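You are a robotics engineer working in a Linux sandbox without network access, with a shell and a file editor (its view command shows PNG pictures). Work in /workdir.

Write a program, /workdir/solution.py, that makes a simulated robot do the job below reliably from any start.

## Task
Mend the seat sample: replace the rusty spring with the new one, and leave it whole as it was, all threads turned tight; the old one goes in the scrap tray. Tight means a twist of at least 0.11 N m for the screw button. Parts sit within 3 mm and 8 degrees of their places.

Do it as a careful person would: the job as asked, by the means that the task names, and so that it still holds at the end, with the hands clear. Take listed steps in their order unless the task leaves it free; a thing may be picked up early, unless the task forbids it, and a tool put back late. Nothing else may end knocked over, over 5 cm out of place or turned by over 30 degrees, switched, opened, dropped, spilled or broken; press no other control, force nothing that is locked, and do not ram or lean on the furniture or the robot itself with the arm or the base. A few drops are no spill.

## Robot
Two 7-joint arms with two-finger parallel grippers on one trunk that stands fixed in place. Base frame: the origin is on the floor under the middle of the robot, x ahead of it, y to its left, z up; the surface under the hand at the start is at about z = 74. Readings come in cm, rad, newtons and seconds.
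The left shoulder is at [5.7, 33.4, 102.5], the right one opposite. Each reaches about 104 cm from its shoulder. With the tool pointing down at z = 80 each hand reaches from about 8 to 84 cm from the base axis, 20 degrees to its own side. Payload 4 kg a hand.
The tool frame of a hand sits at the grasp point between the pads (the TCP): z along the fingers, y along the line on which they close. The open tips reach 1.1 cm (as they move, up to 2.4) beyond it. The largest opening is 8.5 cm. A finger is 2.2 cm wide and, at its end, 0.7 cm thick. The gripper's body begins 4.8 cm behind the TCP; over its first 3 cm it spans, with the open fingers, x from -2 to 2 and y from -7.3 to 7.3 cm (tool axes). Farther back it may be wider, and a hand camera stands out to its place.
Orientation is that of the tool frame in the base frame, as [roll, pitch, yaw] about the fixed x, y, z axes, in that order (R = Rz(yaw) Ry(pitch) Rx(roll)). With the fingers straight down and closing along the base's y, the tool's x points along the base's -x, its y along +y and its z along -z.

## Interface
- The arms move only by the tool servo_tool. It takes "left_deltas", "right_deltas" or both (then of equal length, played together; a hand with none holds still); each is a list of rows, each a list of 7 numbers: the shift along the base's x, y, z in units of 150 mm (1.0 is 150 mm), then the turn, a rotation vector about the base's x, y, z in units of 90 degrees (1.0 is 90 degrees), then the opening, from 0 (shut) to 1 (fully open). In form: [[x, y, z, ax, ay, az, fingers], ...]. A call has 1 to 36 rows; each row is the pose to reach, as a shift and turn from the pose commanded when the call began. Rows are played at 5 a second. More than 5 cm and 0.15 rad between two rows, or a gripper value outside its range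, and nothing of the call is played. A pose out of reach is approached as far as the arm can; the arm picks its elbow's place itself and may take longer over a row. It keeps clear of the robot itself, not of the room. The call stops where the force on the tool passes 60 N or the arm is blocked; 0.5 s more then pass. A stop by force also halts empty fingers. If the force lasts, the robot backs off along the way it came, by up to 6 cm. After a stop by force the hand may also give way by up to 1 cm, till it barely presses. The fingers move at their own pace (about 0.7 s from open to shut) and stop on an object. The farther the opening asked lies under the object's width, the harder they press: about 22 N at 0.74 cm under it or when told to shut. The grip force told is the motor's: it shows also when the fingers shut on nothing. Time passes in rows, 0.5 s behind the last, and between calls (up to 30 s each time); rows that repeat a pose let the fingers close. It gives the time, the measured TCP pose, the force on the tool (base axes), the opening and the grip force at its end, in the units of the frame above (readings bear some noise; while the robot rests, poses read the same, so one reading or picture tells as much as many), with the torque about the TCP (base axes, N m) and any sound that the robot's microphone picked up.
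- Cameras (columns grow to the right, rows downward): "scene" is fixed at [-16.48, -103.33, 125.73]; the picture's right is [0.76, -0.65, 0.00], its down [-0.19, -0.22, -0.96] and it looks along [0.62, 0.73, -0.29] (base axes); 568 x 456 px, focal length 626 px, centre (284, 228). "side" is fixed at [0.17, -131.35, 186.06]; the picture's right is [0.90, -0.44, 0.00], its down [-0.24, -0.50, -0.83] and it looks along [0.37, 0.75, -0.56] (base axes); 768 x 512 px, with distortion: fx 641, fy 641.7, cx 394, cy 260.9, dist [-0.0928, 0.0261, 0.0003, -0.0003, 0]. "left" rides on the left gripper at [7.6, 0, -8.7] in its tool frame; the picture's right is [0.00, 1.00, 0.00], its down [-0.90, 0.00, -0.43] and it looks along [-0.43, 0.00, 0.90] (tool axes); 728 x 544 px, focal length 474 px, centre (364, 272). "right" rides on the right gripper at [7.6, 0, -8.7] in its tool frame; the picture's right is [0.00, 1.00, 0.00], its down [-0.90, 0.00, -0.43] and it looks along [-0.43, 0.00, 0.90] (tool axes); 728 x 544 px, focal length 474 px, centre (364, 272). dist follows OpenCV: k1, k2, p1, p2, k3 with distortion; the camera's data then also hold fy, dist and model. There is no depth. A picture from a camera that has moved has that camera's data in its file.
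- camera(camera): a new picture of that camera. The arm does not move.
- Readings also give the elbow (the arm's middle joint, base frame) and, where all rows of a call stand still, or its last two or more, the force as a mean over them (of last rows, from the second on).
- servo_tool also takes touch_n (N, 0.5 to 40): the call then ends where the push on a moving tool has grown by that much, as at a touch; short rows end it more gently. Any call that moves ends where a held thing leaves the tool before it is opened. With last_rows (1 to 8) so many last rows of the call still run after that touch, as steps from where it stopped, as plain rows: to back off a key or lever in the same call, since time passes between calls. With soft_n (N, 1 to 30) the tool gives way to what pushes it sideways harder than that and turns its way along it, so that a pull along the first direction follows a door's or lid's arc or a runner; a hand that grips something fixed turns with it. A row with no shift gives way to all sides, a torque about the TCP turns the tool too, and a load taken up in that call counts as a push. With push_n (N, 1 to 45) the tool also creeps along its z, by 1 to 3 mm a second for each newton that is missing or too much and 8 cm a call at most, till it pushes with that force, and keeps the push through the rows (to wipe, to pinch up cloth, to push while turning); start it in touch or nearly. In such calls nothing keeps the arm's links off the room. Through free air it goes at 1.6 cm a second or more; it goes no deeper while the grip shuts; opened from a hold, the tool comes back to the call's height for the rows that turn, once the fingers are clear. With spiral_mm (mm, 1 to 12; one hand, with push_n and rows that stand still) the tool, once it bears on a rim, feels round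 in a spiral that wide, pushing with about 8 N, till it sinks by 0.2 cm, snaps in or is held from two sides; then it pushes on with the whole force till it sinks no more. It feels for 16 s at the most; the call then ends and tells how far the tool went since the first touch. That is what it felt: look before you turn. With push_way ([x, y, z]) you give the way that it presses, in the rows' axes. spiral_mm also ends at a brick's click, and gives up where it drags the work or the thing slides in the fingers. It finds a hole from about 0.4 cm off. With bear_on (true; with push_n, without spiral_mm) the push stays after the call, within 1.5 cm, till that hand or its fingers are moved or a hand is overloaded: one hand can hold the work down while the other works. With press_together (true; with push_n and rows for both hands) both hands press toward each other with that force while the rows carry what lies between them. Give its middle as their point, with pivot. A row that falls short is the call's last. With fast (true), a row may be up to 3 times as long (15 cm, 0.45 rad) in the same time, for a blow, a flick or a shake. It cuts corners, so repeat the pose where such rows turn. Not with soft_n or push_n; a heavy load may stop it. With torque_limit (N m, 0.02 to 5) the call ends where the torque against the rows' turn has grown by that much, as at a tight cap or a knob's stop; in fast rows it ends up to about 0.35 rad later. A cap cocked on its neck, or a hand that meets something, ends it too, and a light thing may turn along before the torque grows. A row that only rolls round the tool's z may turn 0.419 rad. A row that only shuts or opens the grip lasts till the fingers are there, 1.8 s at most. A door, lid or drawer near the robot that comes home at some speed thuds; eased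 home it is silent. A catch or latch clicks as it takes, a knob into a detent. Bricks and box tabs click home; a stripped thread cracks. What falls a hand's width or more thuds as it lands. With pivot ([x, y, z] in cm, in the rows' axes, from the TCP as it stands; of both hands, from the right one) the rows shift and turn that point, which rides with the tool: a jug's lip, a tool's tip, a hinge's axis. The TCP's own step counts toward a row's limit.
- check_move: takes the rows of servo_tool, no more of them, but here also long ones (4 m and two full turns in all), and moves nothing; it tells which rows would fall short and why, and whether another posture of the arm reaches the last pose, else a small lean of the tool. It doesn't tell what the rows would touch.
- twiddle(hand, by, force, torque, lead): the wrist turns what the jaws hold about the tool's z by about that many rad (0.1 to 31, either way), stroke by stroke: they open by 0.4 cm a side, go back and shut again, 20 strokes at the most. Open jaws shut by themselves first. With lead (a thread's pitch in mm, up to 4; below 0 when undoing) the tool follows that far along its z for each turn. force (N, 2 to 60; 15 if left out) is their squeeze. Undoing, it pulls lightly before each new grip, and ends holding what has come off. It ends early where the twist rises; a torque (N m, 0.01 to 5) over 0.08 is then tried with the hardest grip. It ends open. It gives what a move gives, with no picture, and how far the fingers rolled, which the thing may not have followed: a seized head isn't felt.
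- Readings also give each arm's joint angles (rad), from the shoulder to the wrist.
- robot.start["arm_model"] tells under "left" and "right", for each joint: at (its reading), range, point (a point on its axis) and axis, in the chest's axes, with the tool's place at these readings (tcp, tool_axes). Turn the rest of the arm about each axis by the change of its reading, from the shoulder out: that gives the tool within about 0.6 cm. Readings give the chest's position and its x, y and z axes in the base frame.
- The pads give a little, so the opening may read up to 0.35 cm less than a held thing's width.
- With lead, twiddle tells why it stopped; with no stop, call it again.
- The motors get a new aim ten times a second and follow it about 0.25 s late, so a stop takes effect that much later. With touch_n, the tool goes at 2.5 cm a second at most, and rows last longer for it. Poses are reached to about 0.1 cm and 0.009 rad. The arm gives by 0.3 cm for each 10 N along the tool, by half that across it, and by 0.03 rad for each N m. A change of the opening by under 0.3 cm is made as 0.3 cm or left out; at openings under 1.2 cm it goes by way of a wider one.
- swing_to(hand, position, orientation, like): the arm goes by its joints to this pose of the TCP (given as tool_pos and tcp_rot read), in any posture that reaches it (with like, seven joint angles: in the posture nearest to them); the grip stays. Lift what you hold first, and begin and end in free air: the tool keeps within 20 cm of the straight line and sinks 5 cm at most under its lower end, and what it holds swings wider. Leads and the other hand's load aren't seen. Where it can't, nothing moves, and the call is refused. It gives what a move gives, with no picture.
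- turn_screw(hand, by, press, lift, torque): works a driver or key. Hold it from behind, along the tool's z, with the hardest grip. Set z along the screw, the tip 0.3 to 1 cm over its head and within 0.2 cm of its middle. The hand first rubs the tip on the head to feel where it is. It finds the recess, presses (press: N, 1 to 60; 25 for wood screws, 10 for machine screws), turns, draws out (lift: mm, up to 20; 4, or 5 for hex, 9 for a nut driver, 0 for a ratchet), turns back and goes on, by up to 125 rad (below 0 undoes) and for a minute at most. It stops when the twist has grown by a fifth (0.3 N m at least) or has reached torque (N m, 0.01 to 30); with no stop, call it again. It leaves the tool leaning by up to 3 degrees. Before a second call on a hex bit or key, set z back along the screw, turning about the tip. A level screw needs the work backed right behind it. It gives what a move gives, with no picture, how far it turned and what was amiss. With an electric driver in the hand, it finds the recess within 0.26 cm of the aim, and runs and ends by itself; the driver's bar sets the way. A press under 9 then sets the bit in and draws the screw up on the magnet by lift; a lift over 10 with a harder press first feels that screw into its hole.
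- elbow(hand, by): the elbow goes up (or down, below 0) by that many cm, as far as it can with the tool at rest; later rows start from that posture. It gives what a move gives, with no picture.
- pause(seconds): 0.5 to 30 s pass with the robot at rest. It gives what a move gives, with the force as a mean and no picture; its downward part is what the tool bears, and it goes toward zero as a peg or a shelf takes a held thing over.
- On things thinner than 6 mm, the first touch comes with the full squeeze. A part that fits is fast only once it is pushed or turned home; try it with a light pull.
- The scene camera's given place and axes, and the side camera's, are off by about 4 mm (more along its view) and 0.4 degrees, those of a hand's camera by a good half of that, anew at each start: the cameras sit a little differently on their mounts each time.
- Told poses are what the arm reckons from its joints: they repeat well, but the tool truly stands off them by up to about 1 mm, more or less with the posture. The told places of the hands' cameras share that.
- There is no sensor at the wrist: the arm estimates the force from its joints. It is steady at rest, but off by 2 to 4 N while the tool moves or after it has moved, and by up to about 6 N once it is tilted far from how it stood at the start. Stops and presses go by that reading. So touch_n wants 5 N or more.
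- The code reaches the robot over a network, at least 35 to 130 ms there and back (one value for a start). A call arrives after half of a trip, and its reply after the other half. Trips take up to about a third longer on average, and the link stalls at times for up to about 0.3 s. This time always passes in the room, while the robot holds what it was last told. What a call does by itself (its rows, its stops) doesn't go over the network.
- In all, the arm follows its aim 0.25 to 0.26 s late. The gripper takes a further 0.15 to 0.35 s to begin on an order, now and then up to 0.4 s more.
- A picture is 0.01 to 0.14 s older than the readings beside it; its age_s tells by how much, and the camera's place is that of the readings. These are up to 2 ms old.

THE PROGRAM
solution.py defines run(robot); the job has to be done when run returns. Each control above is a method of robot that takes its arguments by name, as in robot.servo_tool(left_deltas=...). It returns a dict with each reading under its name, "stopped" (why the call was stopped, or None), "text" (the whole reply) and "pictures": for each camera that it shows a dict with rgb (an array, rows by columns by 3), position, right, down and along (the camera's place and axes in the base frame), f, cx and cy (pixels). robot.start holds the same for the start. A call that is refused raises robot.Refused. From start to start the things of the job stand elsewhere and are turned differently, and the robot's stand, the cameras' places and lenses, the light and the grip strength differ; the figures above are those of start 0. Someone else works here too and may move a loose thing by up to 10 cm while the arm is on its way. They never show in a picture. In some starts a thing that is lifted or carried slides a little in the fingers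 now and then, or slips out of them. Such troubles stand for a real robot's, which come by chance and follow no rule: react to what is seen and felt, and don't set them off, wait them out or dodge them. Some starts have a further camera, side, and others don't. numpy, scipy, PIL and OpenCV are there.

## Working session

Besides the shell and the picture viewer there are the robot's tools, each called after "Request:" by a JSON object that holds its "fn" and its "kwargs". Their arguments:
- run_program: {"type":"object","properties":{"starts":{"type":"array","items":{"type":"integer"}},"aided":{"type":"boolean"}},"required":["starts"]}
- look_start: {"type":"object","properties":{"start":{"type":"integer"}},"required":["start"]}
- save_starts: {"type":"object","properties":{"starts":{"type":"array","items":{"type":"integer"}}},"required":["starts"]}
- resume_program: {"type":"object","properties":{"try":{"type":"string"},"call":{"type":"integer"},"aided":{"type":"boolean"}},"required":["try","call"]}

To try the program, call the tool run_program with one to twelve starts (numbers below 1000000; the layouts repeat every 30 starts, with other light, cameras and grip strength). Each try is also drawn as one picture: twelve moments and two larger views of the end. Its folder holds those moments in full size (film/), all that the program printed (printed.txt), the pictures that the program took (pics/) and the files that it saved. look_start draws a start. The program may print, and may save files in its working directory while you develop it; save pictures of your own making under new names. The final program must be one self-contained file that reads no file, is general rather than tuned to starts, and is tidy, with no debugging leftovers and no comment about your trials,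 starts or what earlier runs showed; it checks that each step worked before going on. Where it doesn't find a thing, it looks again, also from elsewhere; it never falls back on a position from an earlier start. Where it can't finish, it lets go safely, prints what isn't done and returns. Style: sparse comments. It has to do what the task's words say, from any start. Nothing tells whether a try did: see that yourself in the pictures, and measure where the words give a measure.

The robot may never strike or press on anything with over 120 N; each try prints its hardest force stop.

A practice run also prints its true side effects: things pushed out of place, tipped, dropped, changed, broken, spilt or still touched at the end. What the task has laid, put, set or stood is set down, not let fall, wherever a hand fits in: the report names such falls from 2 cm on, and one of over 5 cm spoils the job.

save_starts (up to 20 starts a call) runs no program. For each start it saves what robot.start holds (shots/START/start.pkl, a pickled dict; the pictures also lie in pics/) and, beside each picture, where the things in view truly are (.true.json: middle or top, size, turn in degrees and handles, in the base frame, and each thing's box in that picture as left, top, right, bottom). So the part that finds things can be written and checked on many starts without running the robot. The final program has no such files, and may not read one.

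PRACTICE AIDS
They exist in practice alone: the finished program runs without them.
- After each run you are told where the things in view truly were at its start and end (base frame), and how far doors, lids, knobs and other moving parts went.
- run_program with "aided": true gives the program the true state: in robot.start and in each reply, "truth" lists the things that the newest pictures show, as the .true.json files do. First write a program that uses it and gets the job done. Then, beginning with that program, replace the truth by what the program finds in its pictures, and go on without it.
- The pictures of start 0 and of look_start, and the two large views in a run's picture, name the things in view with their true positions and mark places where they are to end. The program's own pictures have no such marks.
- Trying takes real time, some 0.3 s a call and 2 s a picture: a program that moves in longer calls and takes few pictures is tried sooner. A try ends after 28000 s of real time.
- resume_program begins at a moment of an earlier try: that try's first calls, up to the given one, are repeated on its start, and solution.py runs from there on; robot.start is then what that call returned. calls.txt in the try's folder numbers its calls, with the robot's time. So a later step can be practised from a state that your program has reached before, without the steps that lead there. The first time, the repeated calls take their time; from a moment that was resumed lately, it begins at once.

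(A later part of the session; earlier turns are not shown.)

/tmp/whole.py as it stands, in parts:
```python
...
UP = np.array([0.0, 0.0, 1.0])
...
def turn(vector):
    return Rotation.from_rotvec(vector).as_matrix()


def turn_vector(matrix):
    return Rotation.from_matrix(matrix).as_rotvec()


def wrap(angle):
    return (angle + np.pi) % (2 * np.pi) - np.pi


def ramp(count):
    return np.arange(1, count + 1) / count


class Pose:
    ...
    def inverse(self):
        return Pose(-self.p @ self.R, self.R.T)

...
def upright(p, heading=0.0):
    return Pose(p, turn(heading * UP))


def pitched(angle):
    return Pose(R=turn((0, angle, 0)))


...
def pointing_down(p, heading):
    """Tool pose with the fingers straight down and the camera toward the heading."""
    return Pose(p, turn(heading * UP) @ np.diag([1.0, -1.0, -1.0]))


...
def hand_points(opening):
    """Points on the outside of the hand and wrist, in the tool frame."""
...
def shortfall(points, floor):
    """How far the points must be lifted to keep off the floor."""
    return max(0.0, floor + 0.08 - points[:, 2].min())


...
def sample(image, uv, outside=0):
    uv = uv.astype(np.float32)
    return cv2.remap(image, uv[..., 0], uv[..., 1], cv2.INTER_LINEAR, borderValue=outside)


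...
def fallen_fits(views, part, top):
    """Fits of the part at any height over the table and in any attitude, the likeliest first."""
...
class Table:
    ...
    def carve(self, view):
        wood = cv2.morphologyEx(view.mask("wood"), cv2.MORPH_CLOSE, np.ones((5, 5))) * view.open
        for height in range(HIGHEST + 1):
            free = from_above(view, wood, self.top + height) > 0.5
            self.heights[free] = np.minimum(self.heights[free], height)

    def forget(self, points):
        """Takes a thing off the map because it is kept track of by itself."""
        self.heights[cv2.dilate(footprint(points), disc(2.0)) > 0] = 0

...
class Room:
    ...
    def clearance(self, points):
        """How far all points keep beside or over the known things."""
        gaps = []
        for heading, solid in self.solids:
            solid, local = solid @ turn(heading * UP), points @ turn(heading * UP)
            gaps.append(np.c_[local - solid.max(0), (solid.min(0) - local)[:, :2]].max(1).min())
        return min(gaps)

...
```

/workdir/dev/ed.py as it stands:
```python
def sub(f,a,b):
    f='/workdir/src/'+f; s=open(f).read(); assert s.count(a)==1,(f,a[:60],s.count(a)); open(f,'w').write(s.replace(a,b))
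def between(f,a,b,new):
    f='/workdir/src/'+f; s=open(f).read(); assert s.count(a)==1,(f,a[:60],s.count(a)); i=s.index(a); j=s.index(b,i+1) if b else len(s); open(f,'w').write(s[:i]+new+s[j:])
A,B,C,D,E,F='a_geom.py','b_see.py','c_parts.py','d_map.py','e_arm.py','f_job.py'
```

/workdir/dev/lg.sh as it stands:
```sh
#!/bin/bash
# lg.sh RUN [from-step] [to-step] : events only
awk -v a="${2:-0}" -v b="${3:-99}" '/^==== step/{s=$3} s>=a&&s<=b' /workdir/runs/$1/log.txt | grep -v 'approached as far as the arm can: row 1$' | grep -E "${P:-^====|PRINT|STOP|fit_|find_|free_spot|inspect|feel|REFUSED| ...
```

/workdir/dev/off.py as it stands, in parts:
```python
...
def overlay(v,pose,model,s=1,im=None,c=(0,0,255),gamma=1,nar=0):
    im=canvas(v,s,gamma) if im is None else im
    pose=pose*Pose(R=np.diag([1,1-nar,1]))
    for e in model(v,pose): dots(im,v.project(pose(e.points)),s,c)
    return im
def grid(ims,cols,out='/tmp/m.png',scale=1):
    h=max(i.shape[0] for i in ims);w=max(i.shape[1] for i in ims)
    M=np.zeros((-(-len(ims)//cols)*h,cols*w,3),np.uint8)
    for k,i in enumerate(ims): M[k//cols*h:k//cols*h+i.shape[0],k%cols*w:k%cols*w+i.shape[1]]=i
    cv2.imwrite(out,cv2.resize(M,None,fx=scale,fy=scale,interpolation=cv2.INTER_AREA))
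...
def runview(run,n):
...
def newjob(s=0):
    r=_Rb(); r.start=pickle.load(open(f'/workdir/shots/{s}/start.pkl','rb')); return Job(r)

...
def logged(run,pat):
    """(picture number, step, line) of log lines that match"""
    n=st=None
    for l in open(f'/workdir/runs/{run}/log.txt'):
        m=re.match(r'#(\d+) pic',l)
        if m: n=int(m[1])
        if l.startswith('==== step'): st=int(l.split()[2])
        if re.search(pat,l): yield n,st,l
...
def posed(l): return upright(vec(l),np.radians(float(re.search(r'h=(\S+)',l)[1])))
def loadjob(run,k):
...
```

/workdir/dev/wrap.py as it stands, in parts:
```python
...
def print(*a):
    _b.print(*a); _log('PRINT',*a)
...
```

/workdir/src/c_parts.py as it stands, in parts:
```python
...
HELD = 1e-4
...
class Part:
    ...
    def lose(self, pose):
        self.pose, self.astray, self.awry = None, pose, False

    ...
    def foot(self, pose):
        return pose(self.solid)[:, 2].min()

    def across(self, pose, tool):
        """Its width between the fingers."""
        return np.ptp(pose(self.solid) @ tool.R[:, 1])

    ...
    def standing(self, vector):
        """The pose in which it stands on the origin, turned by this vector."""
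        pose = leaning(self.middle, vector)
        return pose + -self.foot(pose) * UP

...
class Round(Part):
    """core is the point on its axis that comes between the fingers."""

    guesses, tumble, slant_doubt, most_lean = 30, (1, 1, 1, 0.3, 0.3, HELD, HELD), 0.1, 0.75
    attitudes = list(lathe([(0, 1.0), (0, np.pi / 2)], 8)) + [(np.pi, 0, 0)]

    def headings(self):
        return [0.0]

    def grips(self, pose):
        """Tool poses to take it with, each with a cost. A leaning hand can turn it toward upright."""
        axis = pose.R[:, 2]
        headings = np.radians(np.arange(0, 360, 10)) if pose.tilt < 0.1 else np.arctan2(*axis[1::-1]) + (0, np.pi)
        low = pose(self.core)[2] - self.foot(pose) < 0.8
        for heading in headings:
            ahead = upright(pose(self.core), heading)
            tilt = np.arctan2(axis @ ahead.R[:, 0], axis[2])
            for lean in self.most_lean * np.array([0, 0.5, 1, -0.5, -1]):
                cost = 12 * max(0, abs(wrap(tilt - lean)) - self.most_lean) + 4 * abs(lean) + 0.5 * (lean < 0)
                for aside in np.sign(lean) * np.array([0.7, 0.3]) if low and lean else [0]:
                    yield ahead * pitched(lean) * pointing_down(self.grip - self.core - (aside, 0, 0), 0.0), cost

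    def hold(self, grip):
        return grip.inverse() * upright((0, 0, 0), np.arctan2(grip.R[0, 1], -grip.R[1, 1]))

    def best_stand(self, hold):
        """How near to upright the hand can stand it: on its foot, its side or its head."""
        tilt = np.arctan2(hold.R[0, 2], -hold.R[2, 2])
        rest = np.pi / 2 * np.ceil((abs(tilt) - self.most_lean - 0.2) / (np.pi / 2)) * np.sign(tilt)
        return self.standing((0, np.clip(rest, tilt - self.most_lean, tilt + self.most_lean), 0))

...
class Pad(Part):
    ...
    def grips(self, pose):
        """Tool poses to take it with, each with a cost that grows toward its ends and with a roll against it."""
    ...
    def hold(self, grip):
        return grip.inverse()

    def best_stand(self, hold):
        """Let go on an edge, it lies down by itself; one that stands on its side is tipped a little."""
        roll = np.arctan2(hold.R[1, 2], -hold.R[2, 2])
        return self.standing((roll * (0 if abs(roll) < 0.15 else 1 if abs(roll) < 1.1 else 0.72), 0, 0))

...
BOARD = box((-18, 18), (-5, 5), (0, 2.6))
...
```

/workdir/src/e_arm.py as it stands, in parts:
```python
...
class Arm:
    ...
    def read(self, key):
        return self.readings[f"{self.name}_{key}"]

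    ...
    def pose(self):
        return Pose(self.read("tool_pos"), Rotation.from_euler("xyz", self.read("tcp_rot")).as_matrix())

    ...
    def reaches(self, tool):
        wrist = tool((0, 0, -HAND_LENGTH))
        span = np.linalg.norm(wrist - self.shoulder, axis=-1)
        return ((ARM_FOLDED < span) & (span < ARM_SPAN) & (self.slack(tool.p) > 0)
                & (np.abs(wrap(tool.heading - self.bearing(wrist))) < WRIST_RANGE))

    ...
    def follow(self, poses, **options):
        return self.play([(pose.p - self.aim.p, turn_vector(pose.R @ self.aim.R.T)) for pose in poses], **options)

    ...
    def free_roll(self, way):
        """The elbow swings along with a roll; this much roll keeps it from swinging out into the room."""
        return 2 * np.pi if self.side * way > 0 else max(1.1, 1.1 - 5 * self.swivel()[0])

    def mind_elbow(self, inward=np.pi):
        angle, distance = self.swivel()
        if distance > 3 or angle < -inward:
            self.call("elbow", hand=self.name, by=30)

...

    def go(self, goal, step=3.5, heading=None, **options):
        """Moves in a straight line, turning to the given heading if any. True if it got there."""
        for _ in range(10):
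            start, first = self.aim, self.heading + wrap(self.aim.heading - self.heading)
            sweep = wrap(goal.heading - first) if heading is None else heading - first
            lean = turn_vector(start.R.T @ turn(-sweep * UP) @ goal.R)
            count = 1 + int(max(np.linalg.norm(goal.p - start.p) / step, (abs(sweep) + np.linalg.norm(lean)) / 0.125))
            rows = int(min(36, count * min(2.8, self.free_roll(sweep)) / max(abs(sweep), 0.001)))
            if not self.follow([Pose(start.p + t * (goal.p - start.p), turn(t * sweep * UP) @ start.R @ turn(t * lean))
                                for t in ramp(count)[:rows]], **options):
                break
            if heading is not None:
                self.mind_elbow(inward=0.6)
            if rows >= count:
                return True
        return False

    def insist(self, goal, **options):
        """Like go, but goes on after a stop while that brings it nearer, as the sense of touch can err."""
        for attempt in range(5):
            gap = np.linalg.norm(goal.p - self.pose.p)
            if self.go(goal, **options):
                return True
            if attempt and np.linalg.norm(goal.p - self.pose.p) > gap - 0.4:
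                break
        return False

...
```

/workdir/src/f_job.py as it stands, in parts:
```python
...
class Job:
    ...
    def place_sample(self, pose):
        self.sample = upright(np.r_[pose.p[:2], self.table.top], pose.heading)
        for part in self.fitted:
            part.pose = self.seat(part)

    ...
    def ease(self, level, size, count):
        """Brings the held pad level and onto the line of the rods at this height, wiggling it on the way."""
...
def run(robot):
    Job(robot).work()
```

```bash
cd /workdir && for s in 12 19 26; do echo "== $s"; P='PRINT|take_stock|best_grip|draw_out|parking|REFUSED|  T (spring|screw)' W=130 bash dev/lg.sh 029_start$s | grep -vE '\(60.5, |np.float64\(60.5' | sed -E 's/np.float64//g; s/ +/ /g' ; done | head -150
```

```text
== 12
 T spring (45.8, 27.3, 77.0) 168.0 0 74.0
 best_grip new spring left [ 0. -0. 3.8] lean=0.00 h=1.6
PRINT DROP new spring [47.02 10.01 80.87]
 T spring (49.0, 4.8, 76.5) 179.0 90 73.0
 take_stock new spring [48.92 4.89 76.55] rel=[-4. 11. 3.] tilt=91 h=-0 awry=True fitted=False
 best_grip new spring left [0. 0.67 3.5 ] lean=0.75 h=-1.6
 parking new spring [47. 4.26 74.12] h=-90.00 tilt=5.08 awkward=True
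 T spring (47.0, 4.1, 77.0) 127.0 0 74.0
 take_stock new spring [46.96 4.2 77.01] rel=[-4. 13. 3.] tilt=0 h=0 awry=True fitted=False
 best_grip new spring left [0. 0. 3.8] lean=0.00 h=-1.9
 parking new spring [46. 4. 73.94] h=-120.00 tilt=0.00 awkward=False
 T spring (46.0, 4.0, 78.9) 117.0 0 75.9
 T spring (46.0, 3.9, 77.0) 116.0 0 74.0
PRINT GATHERED new spring [45.97 3.97 73.94]
 T spring (46.0, 3.9, 77.0) 116.0 0 74.0
 best_grip new spring left [-0. 0. 3.8] lean=0.00 h=-2.1
PRINT DROP new spring [47.57 18.65 80.91]
 T spring (41.6, 15.4, 76.5) 151.0 90 73.0
 take_stock new spring [41.49 15.48 76.5 ] rel=[ 7. 19. 3.] tilt=88 h=-31 awry=True fitted=False
 best_grip new spring left [-0.46 0.45 3.53] lean=0.75 h=-2.1
 parking new spring [46. 15.13 74.03] h=-90.00 tilt=2.50 awkward=True
 T spring (46.0, 15.1, 77.0) -139.0 0 74.0
 take_stock new spring [45.9 15.18 76.98] rel=[ 7. 15. 3.] tilt=0 h=0 awry=True fitted=False
 best_grip new spring left [0. 0. 3.8] lean=0.00 h=-2.3
 parking new spring [46. 15. 73.94] h=-120.00 tilt=0.00 awkward=False
 T spring (46.0, 15.0, 78.8) -130.0 0 75.8
 T spring (46.0, 15.0, 77.0) -130.0 0 74.0
PRINT GATHERED new spring [45.95 15.03 73.94]
 T spring (46.0, 15.0, 77.0) -130.0 0 74.0
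 parking left button [60. 34. 73.94] h=150.00 tilt=0.00 awkward=False
 T screw button (60.1, 34.0, 76.9) -1.0 0 76.0
 T screw button (60.1, 34.0, 74.9) -2.0 0 74.0
 best_grip left button left [0. 0. 2.65] lean=0.00 h=2.6
PRINT DROP left button [46.98 -1.76 82.26]
 T screw button (46.4, -2.3, 74.9) -26.0 0 74.0
 take_stock left button [46.45 -2.19 74.74] rel=[-11. 14. 1.] tilt=0 h=0 awry=True fitted=False
 best_grip left button left [0. 0. 2.65] lean=0.00 h=-2.1
 parking left button [46. -2. 73.94] h=-120.00 tilt=0.00 awkward=False
 T screw button (46.0, -2.1, 77.0) -26.0 1 76.1
 T screw button (46.0, -2.2, 74.9) -26.0 0 74.0
PRINT GATHERED left button [46.06 -2. 73.94]
 T spring (46.0, 15.0, 77.0) -130.0 0 74.0
 T screw button (46.0, -2.2, 74.9) -26.0 0 74.0
 best_grip left button left [-0. 0. 2.65] lean=0.00 h=-2.1
PRINT DROP left button [47.13 18.85 82.98]
 T screw button (48.0, 20.8, 74.9) -1.0 0 74.0
 take_stock left button [47.85 20.91 75.05] rel=[12. 13. 1.] tilt=0 h=0 awry=True fitted=False
 best_grip left button left [0. 0. 2.65] lean=0.00 h=-1.9
 parking left button [47. 25. 73.94] h=-120.00 tilt=0.00 awkward=False
 T screw button (47.0, 25.0, 76.6) -12.0 1 75.7
 T screw button (47.0, 24.9, 74.9) -13.0 0 74.0
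PRINT GATHERED left button [46.99 24.96 73.94]
 T spring (46.0, 15.0, 77.0) -130.0 0 74.0
 T screw button (47.0, 24.9, 74.9) -13.0 0 74.0
 best_grip left button left [-0. 0. 2.65] lean=0.00 h=-2.1
PRINT DROP left button [44.96 -0.77 82.37]
 T screw button (46.8, -5.3, 74.9) 93.0 180 74.0
 take_stock left button [46.83 -5.17 75.08] rel=[-14. 14. 1.] tilt=180 h=0 awry=True fitted=False
 best_grip left button left [-1.44 -0.25 -1.07] lean=0.75 h=3.0
 parking left button [42.42 -3.27 75.55] h=60.00 tilt=85.94 awkward=True
 T screw button (41.9, -4.0, 75.5) 148.0 90 73.7
 take_stock left button [41.91 -3.99 75.35] rel=[-13. 18. 1.] tilt=86 h=-120 awry=True fitted=False
 best_grip left button left [-1.48 0. 2.06] lean=0.75 h=-2.1
 parking left button [45. -4.99 73.95] h=-90.00 tilt=0.53 awkward=True
 T screw button (45.0, -4.7, 74.9) 168.0 0 74.0
 take_stock left button [44.98 -4.58 74.78] rel=[-13. 15. 1.] tilt=0 h=0 awry=True fitted=False
 best_grip left button left [0. 0. 2.65] lean=0.00 h=-2.1
 parking left button [45. -4. 73.94] h=-120.00 tilt=0.00 awkward=False
 T screw button (45.0, -4.2, 77.0) 167.0 0 76.1
 T screw button (45.0, -4.2, 74.9) 168.0 0 74.0
PRINT GATHERED left button [45. -4. 73.94]
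 T spring (46.0, 15.0, 77.0) -130.0 0 74.0
 T screw button (45.0, -4.2, 74.9) 168.0 0 74.0
== 19
 T spring (43.6, 19.3, 77.0) 129.0 0 74.0
 best_grip new spring left [-0. -0. 3.8] lean=0.00 h=1.6
PRINT DROP new spring [46.99 22.61 82.81]
 T spring (45.8, 16.7, 76.5) -175.0 90 73.0
 take_stock new spring [45.92 16.73 76.58] rel=[ 8. 15. 3.] tilt=90 h=5 awry=True fitted=False
 best_grip new spring left [0. 0.66 3.51] lean=0.75 h=-1.5
 parking new spring [46. 15.22 74.12] h=-90.00 tilt=4.38 awkward=True
 T spring (46.5, 14.2, 77.0) 144.0 0 74.0
 take_stock new spring [46.55 14.22 76.94] rel=[ 6. 14. 3.] tilt=0 h=0 awry=True fitted=False
 best_grip new spring left [0. 0. 3.8] lean=0.00 h=-2.1
 parking new spring [47. 14. 73.97] h=-120.00 tilt=0.00 awkward=False
 T spring (47.0, 13.9, 79.0) 144.0 1 75.9
 T spring (47.0, 14.0, 77.0) 144.0 0 74.0
PRINT GATHERED new spring [47.05 14.06 73.97]
 T spring (47.0, 14.0, 77.0) 144.0 0 74.0
 best_grip new spring left [0. 0. 3.8] lean=0.00 h=-2.1
PRINT DROP new spring [48.29 4.13 82.61]
 T spring (49.6, -2.2, 76.5) -16.0 90 73.8
PRINT gather: the new spring has got away
 take_stock new spring [49.62 -2.15 76.59] rel=[-11. 11. 3.] tilt=89 h=-18 awry=True fitted=False
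 best_grip new spring left [-0.59 0.58 3.25] lean=0.37 h=-1.9
 parking new spring [47.46 4.53 76.43] h=-120.00 tilt=90.00 awkward=True
 T spring (46.4, 1.8, 76.5) -29.0 90 73.4
 take_stock new spring [46.48 1.85 76.59] rel=[-7. 14. 3.] tilt=89 h=61 awry=True fitted=False
 best_grip new spring left [0.64 0. 3.53] lean=0.75 h=-2.1
 parking new spring [46. 1.14 74.06] h=-90.00 tilt=2.72 awkward=True
 T spring (45.9, 1.0, 77.0) 76.0 0 74.0
 take_stock new spring [46.02 1.02 77.01] rel=[-8. 15. 3.] tilt=0 h=0 awry=True fitted=False
 best_grip new spring left [0. 0. 3.8] lean=0.00 h=-2.3
PRINT gather: the new spring is not in the hand
 T spring (42.2, -5.4, 77.0) 80.0 0 74.0
 take_stock new spring [42.31 -5.38 77.01] rel=[-14. 18. 3.] tilt=0 h=0 awry=True fitted=False
 best_grip new spring left [0. 0. 3.8] lean=0.00 h=-2.3
 parking new spring [46. -4. 73.97] h=-120.00 tilt=0.00 awkward=False
 T spring (45.9, -4.1, 78.8) 90.0 0 75.8
 T spring (46.0, -4.0, 77.0) 91.0 0 74.0
PRINT GATHERED new spring [46.03 -3.96 73.97]
 T spring (46.0, -4.0, 77.0) 91.0 0 74.0
 parking left button [74. 21. 73.97] h=120.00 tilt=0.00 awkward=False
 T screw button (74.0, 20.9, 76.8) -31.0 1 75.9
 T screw button (74.0, 21.0, 74.9) -31.0 0 74.0
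 best_grip left button left [-0. -0. 2.65] lean=0.00 h=2.1
PRINT DROP left button [47.78 5.31 81.81]
 T screw button (47.2, 4.8, 74.9) -29.0 0 74.0
 take_stock left button [47.34 4.83 74.92] rel=[-4. 13. 1.] tilt=0 h=0 awry=True fitted=False
 best_grip left button left [0. 0. 2.65] lean=0.00 h=-1.9
 parking left button [47. 6. 73.97] h=-120.00 tilt=0.00 awkward=False
 T screw button (46.9, 6.0, 76.8) -39.0 0 75.9
 T screw button (47.0, 5.9, 74.9) -39.0 0 74.0
PRINT GATHERED left button [47.08 6.05 73.97]
 T spring (46.0, -4.0, 77.0) 91.0 0 74.0
 T screw button (47.0, 5.9, 74.9) -39.0 0 74.0
 best_grip left button left [-0. 0. 2.65] lean=0.00 h=-2.1
PRINT DROP left button [48.04 21.73 83.29]
 T screw button (44.4, 19.8, 74.9) -170.0 180 74.0
 take_stock left button [44.51 19.86 75.36] rel=[11. 16. 1.] tilt=180 h=0 awry=True fitted=False
 best_grip left button left [ 0.73 -1.27 -1.07] lean=0.75 h=1.0
 parking left button [42.58 11.27 75.58] h=-120.00 tilt=85.94 awkward=True
 T screw button (43.4, 11.8, 75.5) 145.0 84 73.4
 take_stock left button [43.54 11.95 75.33] rel=[ 3. 17. 1.] tilt=77 h=58 awry=True fitted=False
 best_grip left button left [-1.21 -0.01 2.28] lean=0.75 h=-2.1
 parking left button [45. 13. 73.97] h=-120.00 tilt=0.00 awkward=True
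 T screw button (44.8, 12.8, 74.9) 127.0 0 74.0
 take_stock left button [44.9 12.82 74.95] rel=[ 4. 16. 1.] tilt=0 h=0 awry=True fitted=False
 best_grip left button left [0. 0. 2.65] lean=0.00 h=3.1
 parking left button [45. 13. 73.97] h=-150.00 tilt=0.00 awkward=False
 T screw button (44.9, 13.0, 76.7) 157.0 0 75.8
 T screw button (44.9, 12.9, 74.9) 157.0 0 74.0
PRINT GATHERED left button [45.02 13.02 73.97]
 T spring (46.0, -4.0, 77.0) 91.0 0 74.0
 T screw button (44.9, 12.9, 74.9) 157.0 0 74.0
 best_grip left button left [-0. -0. 2.65] lean=0.00 h=-2.6
PRINT DROP left button [44.41 24.1 83.41]
 T screw button (43.7, 23.3, 74.9) 158.0 0 74.0
 take_stock left button [43.75 23.42 75.04] rel=[15. 17. 1.] tilt=0 h=0 awry=True fitted=False
```

```bash
cd /workdir && grep -B1 "leant" runs/029_start26/log.txt | cut -c1-220 | head -12; P='PRINT' bash dev/lg.sh 029_start26; cat > /tmp/a.py <<'E'
exec(open('/workdir/dev/off.py').read())
def go(run,S,c,h):
    job=newjob(int(run.split('start')[1])); job.table.top=74.0; job.place_sample(upright((*S,74),np.pi/2))
    l=[l for n,st,l in logged(run,r'fit_resting scrap tray')][-1]; job.tray.pose=posed(l)
    ns=sorted(int(os.path.basename(f)[1:-4]) for f in glob.glob(f"/workdir/runs/{run}/v*.pkl"))
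    for n in ns[:4]+ns[-3:]: job.table.carve(runview(run,n))
    job.table.forget(job.sample(BOARD)); job.table.forget(job.tray.pose(job.tray.solid))
    part=job.spring; part.awry=True; pose=upright(c,np.radians(h))*pitched(np.pi/2)*Pose(-part.middle); part.pose=pose
    room=job.room(part)
    for arm in job.arms:
      for tool,cost in part.grips(pose):
        points=np.r_[hand_points(part.wide),hand_points(part.across(pose,tool))]
        rise=shortfall(tool(points),part.foot(pose)); tool=tool+rise*UP
        w=tool((0,0,-31))
        print(arm.name,'h%.1f'%tool.heading,'wrist',w.round(),'cost %.1f rise %.1f'%(cost,rise),'reach',arm.reaches(tool),'span %.0f'%np.linalg.norm(w-arm.shoulder),'clear %.2f'%room.clearance(tool(points)),'ease %.1f'%room.ease(tool(points)))
go('029_start7',(55.5,18.5),(47.39,11.1,76.38),-7)
go('029_start1',(60.5,8.5),(53.47,28.49,76.21),-23)
E
python3 /tmp/a.py
```

```text
#262[496|538] l n=8 d=[0. 0. 0.] a=[-0.83 -0.48 -0.  ] o=2.2  -> [46.97  9.18 86.59] h=2.06 q7=-1.58 el=45 F=[-1.5, 2.5, -3.4] Tz=0.18 w=3.08 gf=22.1 STOP
     ~ the left upper arm leant on something, up to 76 N | stopped in row 8 (left hand): the arm was blocked (upper arm on something outside); the commanded pose is now the measured one
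--
#263[498|540] l n=1 d=[0. 0. 0.] a=[0. 0. 0.] o=5.6  -> [47.02  9.25 86.6 ] h=2.06 q7=-1.58 el=46 F=[-1.3, -1.0, -0.2] Tz=0.34 w=5.6 gf=0.0 
     ~ the left upper arm leant on something, up to 30 N | heard: thud
#264[500|541] l n=6 d=[ 0.01 -0.19  6.07] a=[0.58 0.37 0.02] o=5.6  -> [47.07  9.13 92.72] h=2.09 q7=-2.49 el=20 F=[-0.9, -0.2, -1.8] Tz=-0.06 w=5.6 gf=0.0 
     ~ the left upper arm leant on something, up to 7 N
--
#308[562|596] l n=8 d=[0. 0. 0.] a=[-0.97  0.   -0.  ] o=2.2  -> [46.57  1.   85.52] h=-1.66 q7=1.72 el=46 F=[1.6, 1.7, -1.0] Tz=-0.13 w=3.05 gf=22.6 STOP
     ~ the left upper arm leant on something, up to 116 N | stopped in row 8 (left hand): the arm was blocked (upper arm on something outside); the commanded pose is now the measured one
--
#309[564|597] l n=1 d=[0. 0. 0.] a=[0. 0. 0.] o=5.6  -> [46.25  0.94 85.52] h=-1.65 q7=1.70 el=46 F=[-0.4, -0.1, -1.7] Tz=0.22 w=5.65 gf=0.0 
PRINT DROP new spring [50.04 34.81 85.32]
PRINT GATHERED new spring [48.07 30.08 74.04]
PRINT DROP new spring [48.65  4.66 82.56]
PRINT GATHERED new spring [46.04  2.03 74.04]
PRINT DROP left button [47.87  7.76 84.54]
PRINT GATHERED left button [47.04 12.04 74.04]
PRINT DROP left button [46.59 -0.94 83.72]
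PRINT GATHERED left button [45.14 19.03 74.04]
PRINT DROP left button [45.99  8.14 84.81]
PRINT gather: the left hand met something on its way
PRINT GATHERED left button [45.05 19.07 74.04]
left h-0.1 wrist [ 47.  11. 108.] cost 9.8 rise 0.0 reach True span 47 clear -2.64 ease -inf
left h-0.1 wrist [ 59.  10. 106.] cost 6.8 rise 0.0 reach True span 58 clear -2.70 ease -inf
left h-0.1 wrist [ 69.   8. 100.] cost 3.8 rise 0.0 reach True span 68 clear -2.43 ease -inf
left h-0.1 wrist [ 36.  13. 106.] cost 16.3 rise 0.0 reach True span 37 clear -1.58 ease -inf
left h-0.1 wrist [ 26.  14. 100.] cost 22.3 rise 0.0 reach False span 28 clear 1.11 ease 2.2
left h3.0 wrist [ 47.  11. 108.] cost 9.8 rise 0.0 reach True span 47 clear -2.64 ease -inf
left h3.0 wrist [ 36.  13. 106.] cost 15.8 rise 0.0 reach True span 37 clear -1.58 ease -inf
left h3.0 wrist [ 26.  14. 100.] cost 21.8 rise 0.0 reach False span 28 clear 1.11 ease 2.2
left h3.0 wrist [ 59.  10. 106.] cost 7.3 rise 0.0 reach False span 58 clear -2.70 ease -inf
left h3.0 wrist [ 69.   8. 100.] cost 4.3 rise 0.0 reach False span 68 clear -2.43 ease -inf
right h-0.1 wrist [ 47.  11. 108.] cost 9.8 rise 0.0 reach True span 61 clear -2.64 ease -inf
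right h-0.1 wrist [ 59.  10. 106.] cost 6.8 rise 0.0 reach True span 68 clear -2.70 ease -inf
right h-0.1 wrist [ 69.   8. 100.] cost 3.8 rise 0.0 reach False span 76 clear -2.43 ease -inf
right h-0.1 wrist [ 36.  13. 106.] cost 16.3 rise 0.0 reach True span 55 clear -1.58 ease -inf
right h-0.1 wrist [ 26.  14. 100.] cost 22.3 rise 0.0 reach True span 51 clear 1.11 ease 2.2
right h3.0 wrist [ 47.  11. 108.] cost 9.8 rise 0.0 reach True span 61 clear -2.64 ease -inf
right h3.0 wrist [ 36.  13. 106.] cost 15.8 rise 0.0 reach True span 55 clear -1.58 ease -inf
right h3.0 wrist [ 26.  14. 100.] cost 21.8 rise 0.0 reach True span 51 clear 1.11 ease 2.2
right h3.0 wrist [ 59.  10. 106.] cost 7.3 rise 0.0 reach True span 68 clear -2.70 ease -inf
right h3.0 wrist [ 69.   8. 100.] cost 4.3 rise 0.0 reach False span 76 clear -2.43 ease -inf
left h-0.4 wrist [ 53.  28. 108.] cost 9.8 rise 0.0 reach True span 48 clear -1.16 ease -inf
left h-0.4 wrist [ 64.  24. 106.] cost 6.8 rise 0.0 reach True span 59 clear -2.08 ease -inf
left h-0.4 wrist [ 73.  20. 100.] cost 3.8 rise 0.0 reach True span 69 clear -1.18 ease -inf
left h-0.4 wrist [ 43.  33. 106.] cost 16.3 rise 0.0 reach True span 37 clear 0.44 ease 0.6
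left h-0.4 wrist [ 33.  37. 100.] cost 22.3 rise 0.0 reach False span 28 clear 1.50 ease 2.7
left h2.7 wrist [ 53.  28. 108.] cost 9.8 rise 0.0 reach False span 48 clear -1.16 ease -inf
left h2.7 wrist [ 43.  33. 106.] cost 15.8 rise 0.0 reach True span 37 clear 0.44 ease 0.6
left h2.7 wrist [ 33.  37. 100.] cost 21.8 rise 0.0 reach False span 28 clear 1.50 ease 2.7
left h2.7 wrist [ 64.  24. 106.] cost 7.3 rise 0.0 reach False span 59 clear -2.08 ease -inf
left h2.7 wrist [ 73.  20. 100.] cost 4.3 rise 0.0 reach False span 69 clear -1.18 ease -inf
right h-0.4 wrist [ 53.  28. 108.] cost 9.8 rise 0.0 reach False span 78 clear -1.16 ease -inf
right h-0.4 wrist [ 64.  24. 106.] cost 6.8 rise 0.0 reach False span 82 clear -2.08 ease -inf
right h-0.4 wrist [ 73.  20. 100.] cost 3.8 rise 0.0 reach False span 86 clear -1.18 ease -inf
right h-0.4 wrist [ 43.  33. 106.] cost 16.3 rise 0.0 reach False span 76 clear 0.44 ease 0.6
right h-0.4 wrist [ 33.  37. 100.] cost 22.3 rise 0.0 reach False span 76 clear 1.50 ease 2.7
right h2.7 wrist [ 53.  28. 108.] cost 9.8 rise 0.0 reach False span 78 clear -1.16 ease -inf
right h2.7 wrist [ 43.  33. 106.] cost 15.8 rise 0.0 reach False span 76 clear 0.44 ease 0.6
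right h2.7 wrist [ 33.  37. 100.] cost 21.8 rise 0.0 reach False span 76 clear 1.50 ease 2.7
right h2.7 wrist [ 64.  24. 106.] cost 7.3 rise 0.0 reach False span 82 clear -2.08 ease -inf
right h2.7 wrist [ 73.  20. 100.] cost 4.3 rise 0.0 reach False span 86 clear -1.18 ease -inf
```

```bash
cd /workdir && cat > /tmp/e.py <<'E'
exec(open('/workdir/dev/ed.py').read())
between(E,"    def go(self, goal","    def insist",'''    def go(self, goal, step=3.5, heading=None, **options):
        """Moves in a straight line, turning to the given heading if any. True if it got there.
        Long rolls and leans are made in stages, so that the elbow can be taken in between them."""
        for _ in range(10):
            start, first = self.aim, self.heading + wrap(self.aim.heading - self.heading)
            sweep = wrap(goal.heading - first) if heading is None else heading - first
            lean = turn_vector(start.R.T @ turn(-sweep * UP) @ goal.R)
            roll, slant = abs(sweep) + 1e-3, np.linalg.norm(lean) + 1e-3
            count = 1 + int(max(np.linalg.norm(goal.p - start.p) / step, (roll + slant) / 0.125))
            rows = int(min(36, count * min(2.8 / roll, self.free_roll(sweep) / roll, 0.35 / slant)))
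            if not self.follow([Pose(start.p + t * (goal.p - start.p), turn(t * sweep * UP) @ start.R @ turn(t * lean))
                                for t in ramp(count)[:rows]], **options):
                break
            if heading is not None or rows < count:
                self.mind_elbow(inward=0.6)
            if rows >= count:
                return True
        return False

''')
between(C,'''        """Tool poses to take it with, each with a cost. A leaning hand''',"    def hold(self, grip):\n        return grip.inverse() * upright",'''        """Tool poses to take it with, each with a cost. A leaning hand can turn it toward upright;
        by its ends it can only be carried to a better place."""
        axis = pose.R[:, 2]
        headings = np.radians(np.arange(0, 360, 10))
        if pose.tilt > 0.1:
            headings = np.arctan2(*axis[1::-1]) + np.radians(np.arange(0, 360, 90 if pose.tilt > 1.3 else 180))
        low = pose(self.core)[2] - self.foot(pose) < 0.8
        for heading in headings:
            ahead = upright(pose(self.core), heading)
            by_ends = abs(axis @ ahead.R[:, 1]) > 0.7
            tilt = np.pi if by_ends else np.arctan2(axis @ ahead.R[:, 0], axis[2])
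            reach = np.zeros(3) if by_ends else self.grip - self.core
            for lean in self.most_lean * np.array([0, 0.5, 1, -0.5, -1]):
                cost = 12 * max(0, abs(wrap(tilt - lean)) - self.most_lean) + 4 * abs(lean) + 0.5 * (lean < 0)
                for aside in np.sign(lean) * np.array([0.7, 0.3]) if low and lean else [0]:
                    yield ahead * pitched(lean) * pointing_down(reach - (aside, 0, 0), 0.0), cost

''')
sub(C,'''        """How near to upright the hand can stand it: on its foot, its side or its head."""
''','''        """How near to upright the hand can stand it: on its foot, its side or its head."""
        if abs(hold.R[1, 2]) > 0.7:
            return self.standing(turn_vector(pointing_down((0, 0, 0), 0.0).R @ hold.R))
''')
E
python3 /tmp/e.py; grep -n "RustySpring" -A8 src/c_parts.py | head -12; cat /tmp/f5.py; grep -n "sighting\|PRINT" runs/029_start19/log.txt | sed -n 8,40p | cut -c1-120
```

```text
180:class RustySpring(Spring):
181-    """As scrap, it need not be stood up."""
182-
183-    most_lean = 0.0
184-
185-    def likeliest(self, view, pose):
186-        return upright(pose(self.middle) - self.middle) if pose.tilt < 0.3 else pose
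187-
188-
exec(open('/workdir/dev/off.py').read())
from multiprocessing import Pool
jobs=[]
for r in sys.argv[1:]:
    pics=[]
    for l in open(f'/workdir/runs/{r}/log.txt'):
        m=re.match(r'#(\d+) pic',l)
        if m: pics.append(int(m[1]))
        if l.startswith('==== step'): st=int(l.split()[2])
        m=re.match(r'\s+sighting (.*) n=2',l)
        if m: jobs.append((r,st,m[1],pics[-2:]))
def one(j):
    r,st,name,pics=j; job=loadjob(r,st); part=[p for p in job.parts if p.name==name][0]; views=[runview(r,n) for n in pics]
    part.lose(upright((50,20,99)))
    fits=[f for f in fallen_fits(views,part,job.table.top) if not job.taken(views,part,f.pose)]
    key={'right button':'screw button','left button':'screw button','new spring':'spring'}.get(name,name)
    ts=[t for v in views for t in v.truth if t['name']==key]
    err=lambda f:min([np.linalg.norm(f.pose(part.middle)-t['centre']) for t in ts]+[99])
    good=[f for f in fits if err(f)<1]; bad=[f for f in fits if err(f)>3]
    s=lambda L:f"{L[0].sure:.2f}/{L[0].match:.2f}/{L[0].seen:.1f} {L[0].pose(part.middle).round().astype(int)}" if L else '-'
    return f"{r[9:]} {pics} {name[:8]} true {s(good)} false {s(bad)}"
if __name__=='__main__':
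    cv2.setNumThreads(1); seen={}; J=[]
    for j in jobs:
        k=j[:3]; seen[k]=seen.get(k,0)+1
        if seen[k]<=(7 if '13' in j[0][8:] else 3): J.append(j)
    with Pool(2) as P:
        for l in P.imap(one,J): print(l,flush=True)
145:PRINT GATHERED new spring [47.05 14.06 73.97]
179:PRINT DROP new spring [48.29  4.13 82.61]
188:     sighting new spring n=1 (array([49.6, -2.2, 76.2]), 95, -21)
199:     sighting new spring n=2 None
203:     sighting new spring n=1 (array([50.1,  0.2, 79.3]), 73, -13)
214:     sighting new spring n=2 None
218:     sighting new spring n=1 (array([76.1, -3. , 78.8]), 174, 0)
228:     sighting new spring n=2 None
232:     sighting new spring n=1 (array([49.6, -2. , 76.5]), 88, -13)
244:     sighting new spring n=2 None
247:     sighting new spring n=1 (array([47.6, 30.1, 97.9]), 85, 0)
255:     sighting new spring n=2 None
260:     sighting new spring n=1 (array([77.6,  4. , 83.8]), 85, 4)
270:     sighting new spring n=2 None
274:     sighting new spring n=1 (array([50. , -3.2, 79.7]), 50, -2)
280:     sighting new spring n=2 None
281:PRINT gather: the new spring has got away
285:     sighting new spring n=1 (array([41. , -4.7, 98.4]), 77, 5)
291:     sighting new spring n=2 (array([49.6, -2.1, 76.6]), 91, -18)
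316:     sighting new spring n=1 (array([46.4,  1.7, 76.3]), 93, -119)
322:     sighting new spring n=2 (array([46.5,  1.9, 76.6]), 91, 61)
347:     sighting new spring n=1 (array([46. ,  1. , 77.1]), 0, -90)
356:     sighting new spring n=2 (array([46.,  1., 77.]), 179, -90)
365:PRINT gather: the new spring is not in the hand
372:     sighting new spring n=1 (array([42.4, -5.3, 77.1]), 1, 0)
381:     sighting new spring n=2 (array([42.3, -5.4, 77. ]), 179, 0)
406:PRINT GATHERED new spring [46.03 -3.96 73.97]
550:PRINT DROP left button [47.78  5.31 81.81]
556:     sighting left button n=1 (array([47.3,  4.7, 74.6]), 1, 0)
568:     sighting left button n=2 (array([47.3,  4.8, 74.9]), 3, 0)
594:PRINT GATHERED left button [47.08  6.05 73.97]
631:PRINT DROP left button [48.04 21.73 83.29]
638:     sighting left button n=1 (array([68.1, 17.8, 82. ]), 87, -1)
```

```bash
cd /workdir && cat > /tmp/e.py <<'E'
exec(open('/workdir/dev/ed.py').read())
sub(C,"    guesses, tumble, slant_doubt, most_lean = 30, (1, 1, 1, 0.3, 0.3, HELD, HELD), 0.1, 0.75\n","    guesses, tumble, slant_doubt = 30, (1, 1, 1, 0.3, 0.3, HELD, HELD), 0.1\n    most_lean, tilt_cost = 0.75, 12\n")
sub(C,"                cost = 12 * max(0, abs(wrap(tilt - lean)) - self.most_lean) + 4 * abs(lean) + 0.5 * (lean < 0)\n",
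"                remains = max(0, abs(wrap(tilt - lean)) - self.most_lean)\n                cost = self.tilt_cost * remains + 4 * abs(lean) + 0.5 * (lean < 0) + by_ends\n")
sub(C,'''    def best_stand(self, hold):
        """How near to upright the hand can stand it: on its foot, its side or its head."""
        if abs(hold.R[1, 2]) > 0.7:
''','''    def best_stand(self, hold):
        """How near to upright the hand can stand it: on its foot, its side or its head."""
        if abs(hold.R[1, 2]) > 0.7 or not self.tilt_cost:
''')
sub(C,"    most_lean = 0.0\n","    tilt_cost = 0\n")
E
python3 /tmp/e.py; cat > /tmp/a.py <<'E'
exec(open('/workdir/dev/off.py').read())
r='029_start19'; job=loadjob(r,2); part=job.spring; pics=[]; ims=[]
for i,l in enumerate(open(f'/workdir/runs/{r}/log.txt'),1):
    m=re.match(r'#(\d+) pic',l)
    if m: pics.append(int(m[1]))
    if i in(199,244,291):
        views=[runview(r,n) for n in pics[-2:]]; part.lose(upright((48,4,82)))
        print([(f.pose(part.middle).round(1).tolist(),round(f.sure,2),round(f.match,2),round(f.seen,2)) for f in fallen_fits(views,part,74.)[:3]])
        if i==199: ims+=[overlay(v,fallen_fits(views,part,74.)[0].pose,part.model) for v in views]
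grid(ims,2)
E
python3 /tmp/a.py
```

```text
[([81.1, 7.4, 81.6], np.float64(0.49), np.float32(0.53), 0.53), ([81.4, 7.5, 81.4], np.float64(0.47), np.float32(0.53), 0.55), ([79.9, 6.6, 82.2], np.float64(0.44), np.float32(0.48), 0.59)]
[([81.0, 7.3, 81.5], np.float64(0.5), np.float32(0.54), 0.56), ([81.0, 7.3, 81.5], np.float64(0.5), np.float32(0.54), 0.56), ([29.9, 1.6, 80.8], np.float64(0.45), np.float32(0.58), 0.41)]
[([49.6, -2.1, 76.6], np.float64(0.99), np.float32(1.0), 1.0), ([49.6, -2.1, 76.6], np.float64(0.99), np.float32(1.0), 1.0), ([49.6, -2.1, 76.6], np.float64(0.99), np.float32(1.0), 1.0)]
```

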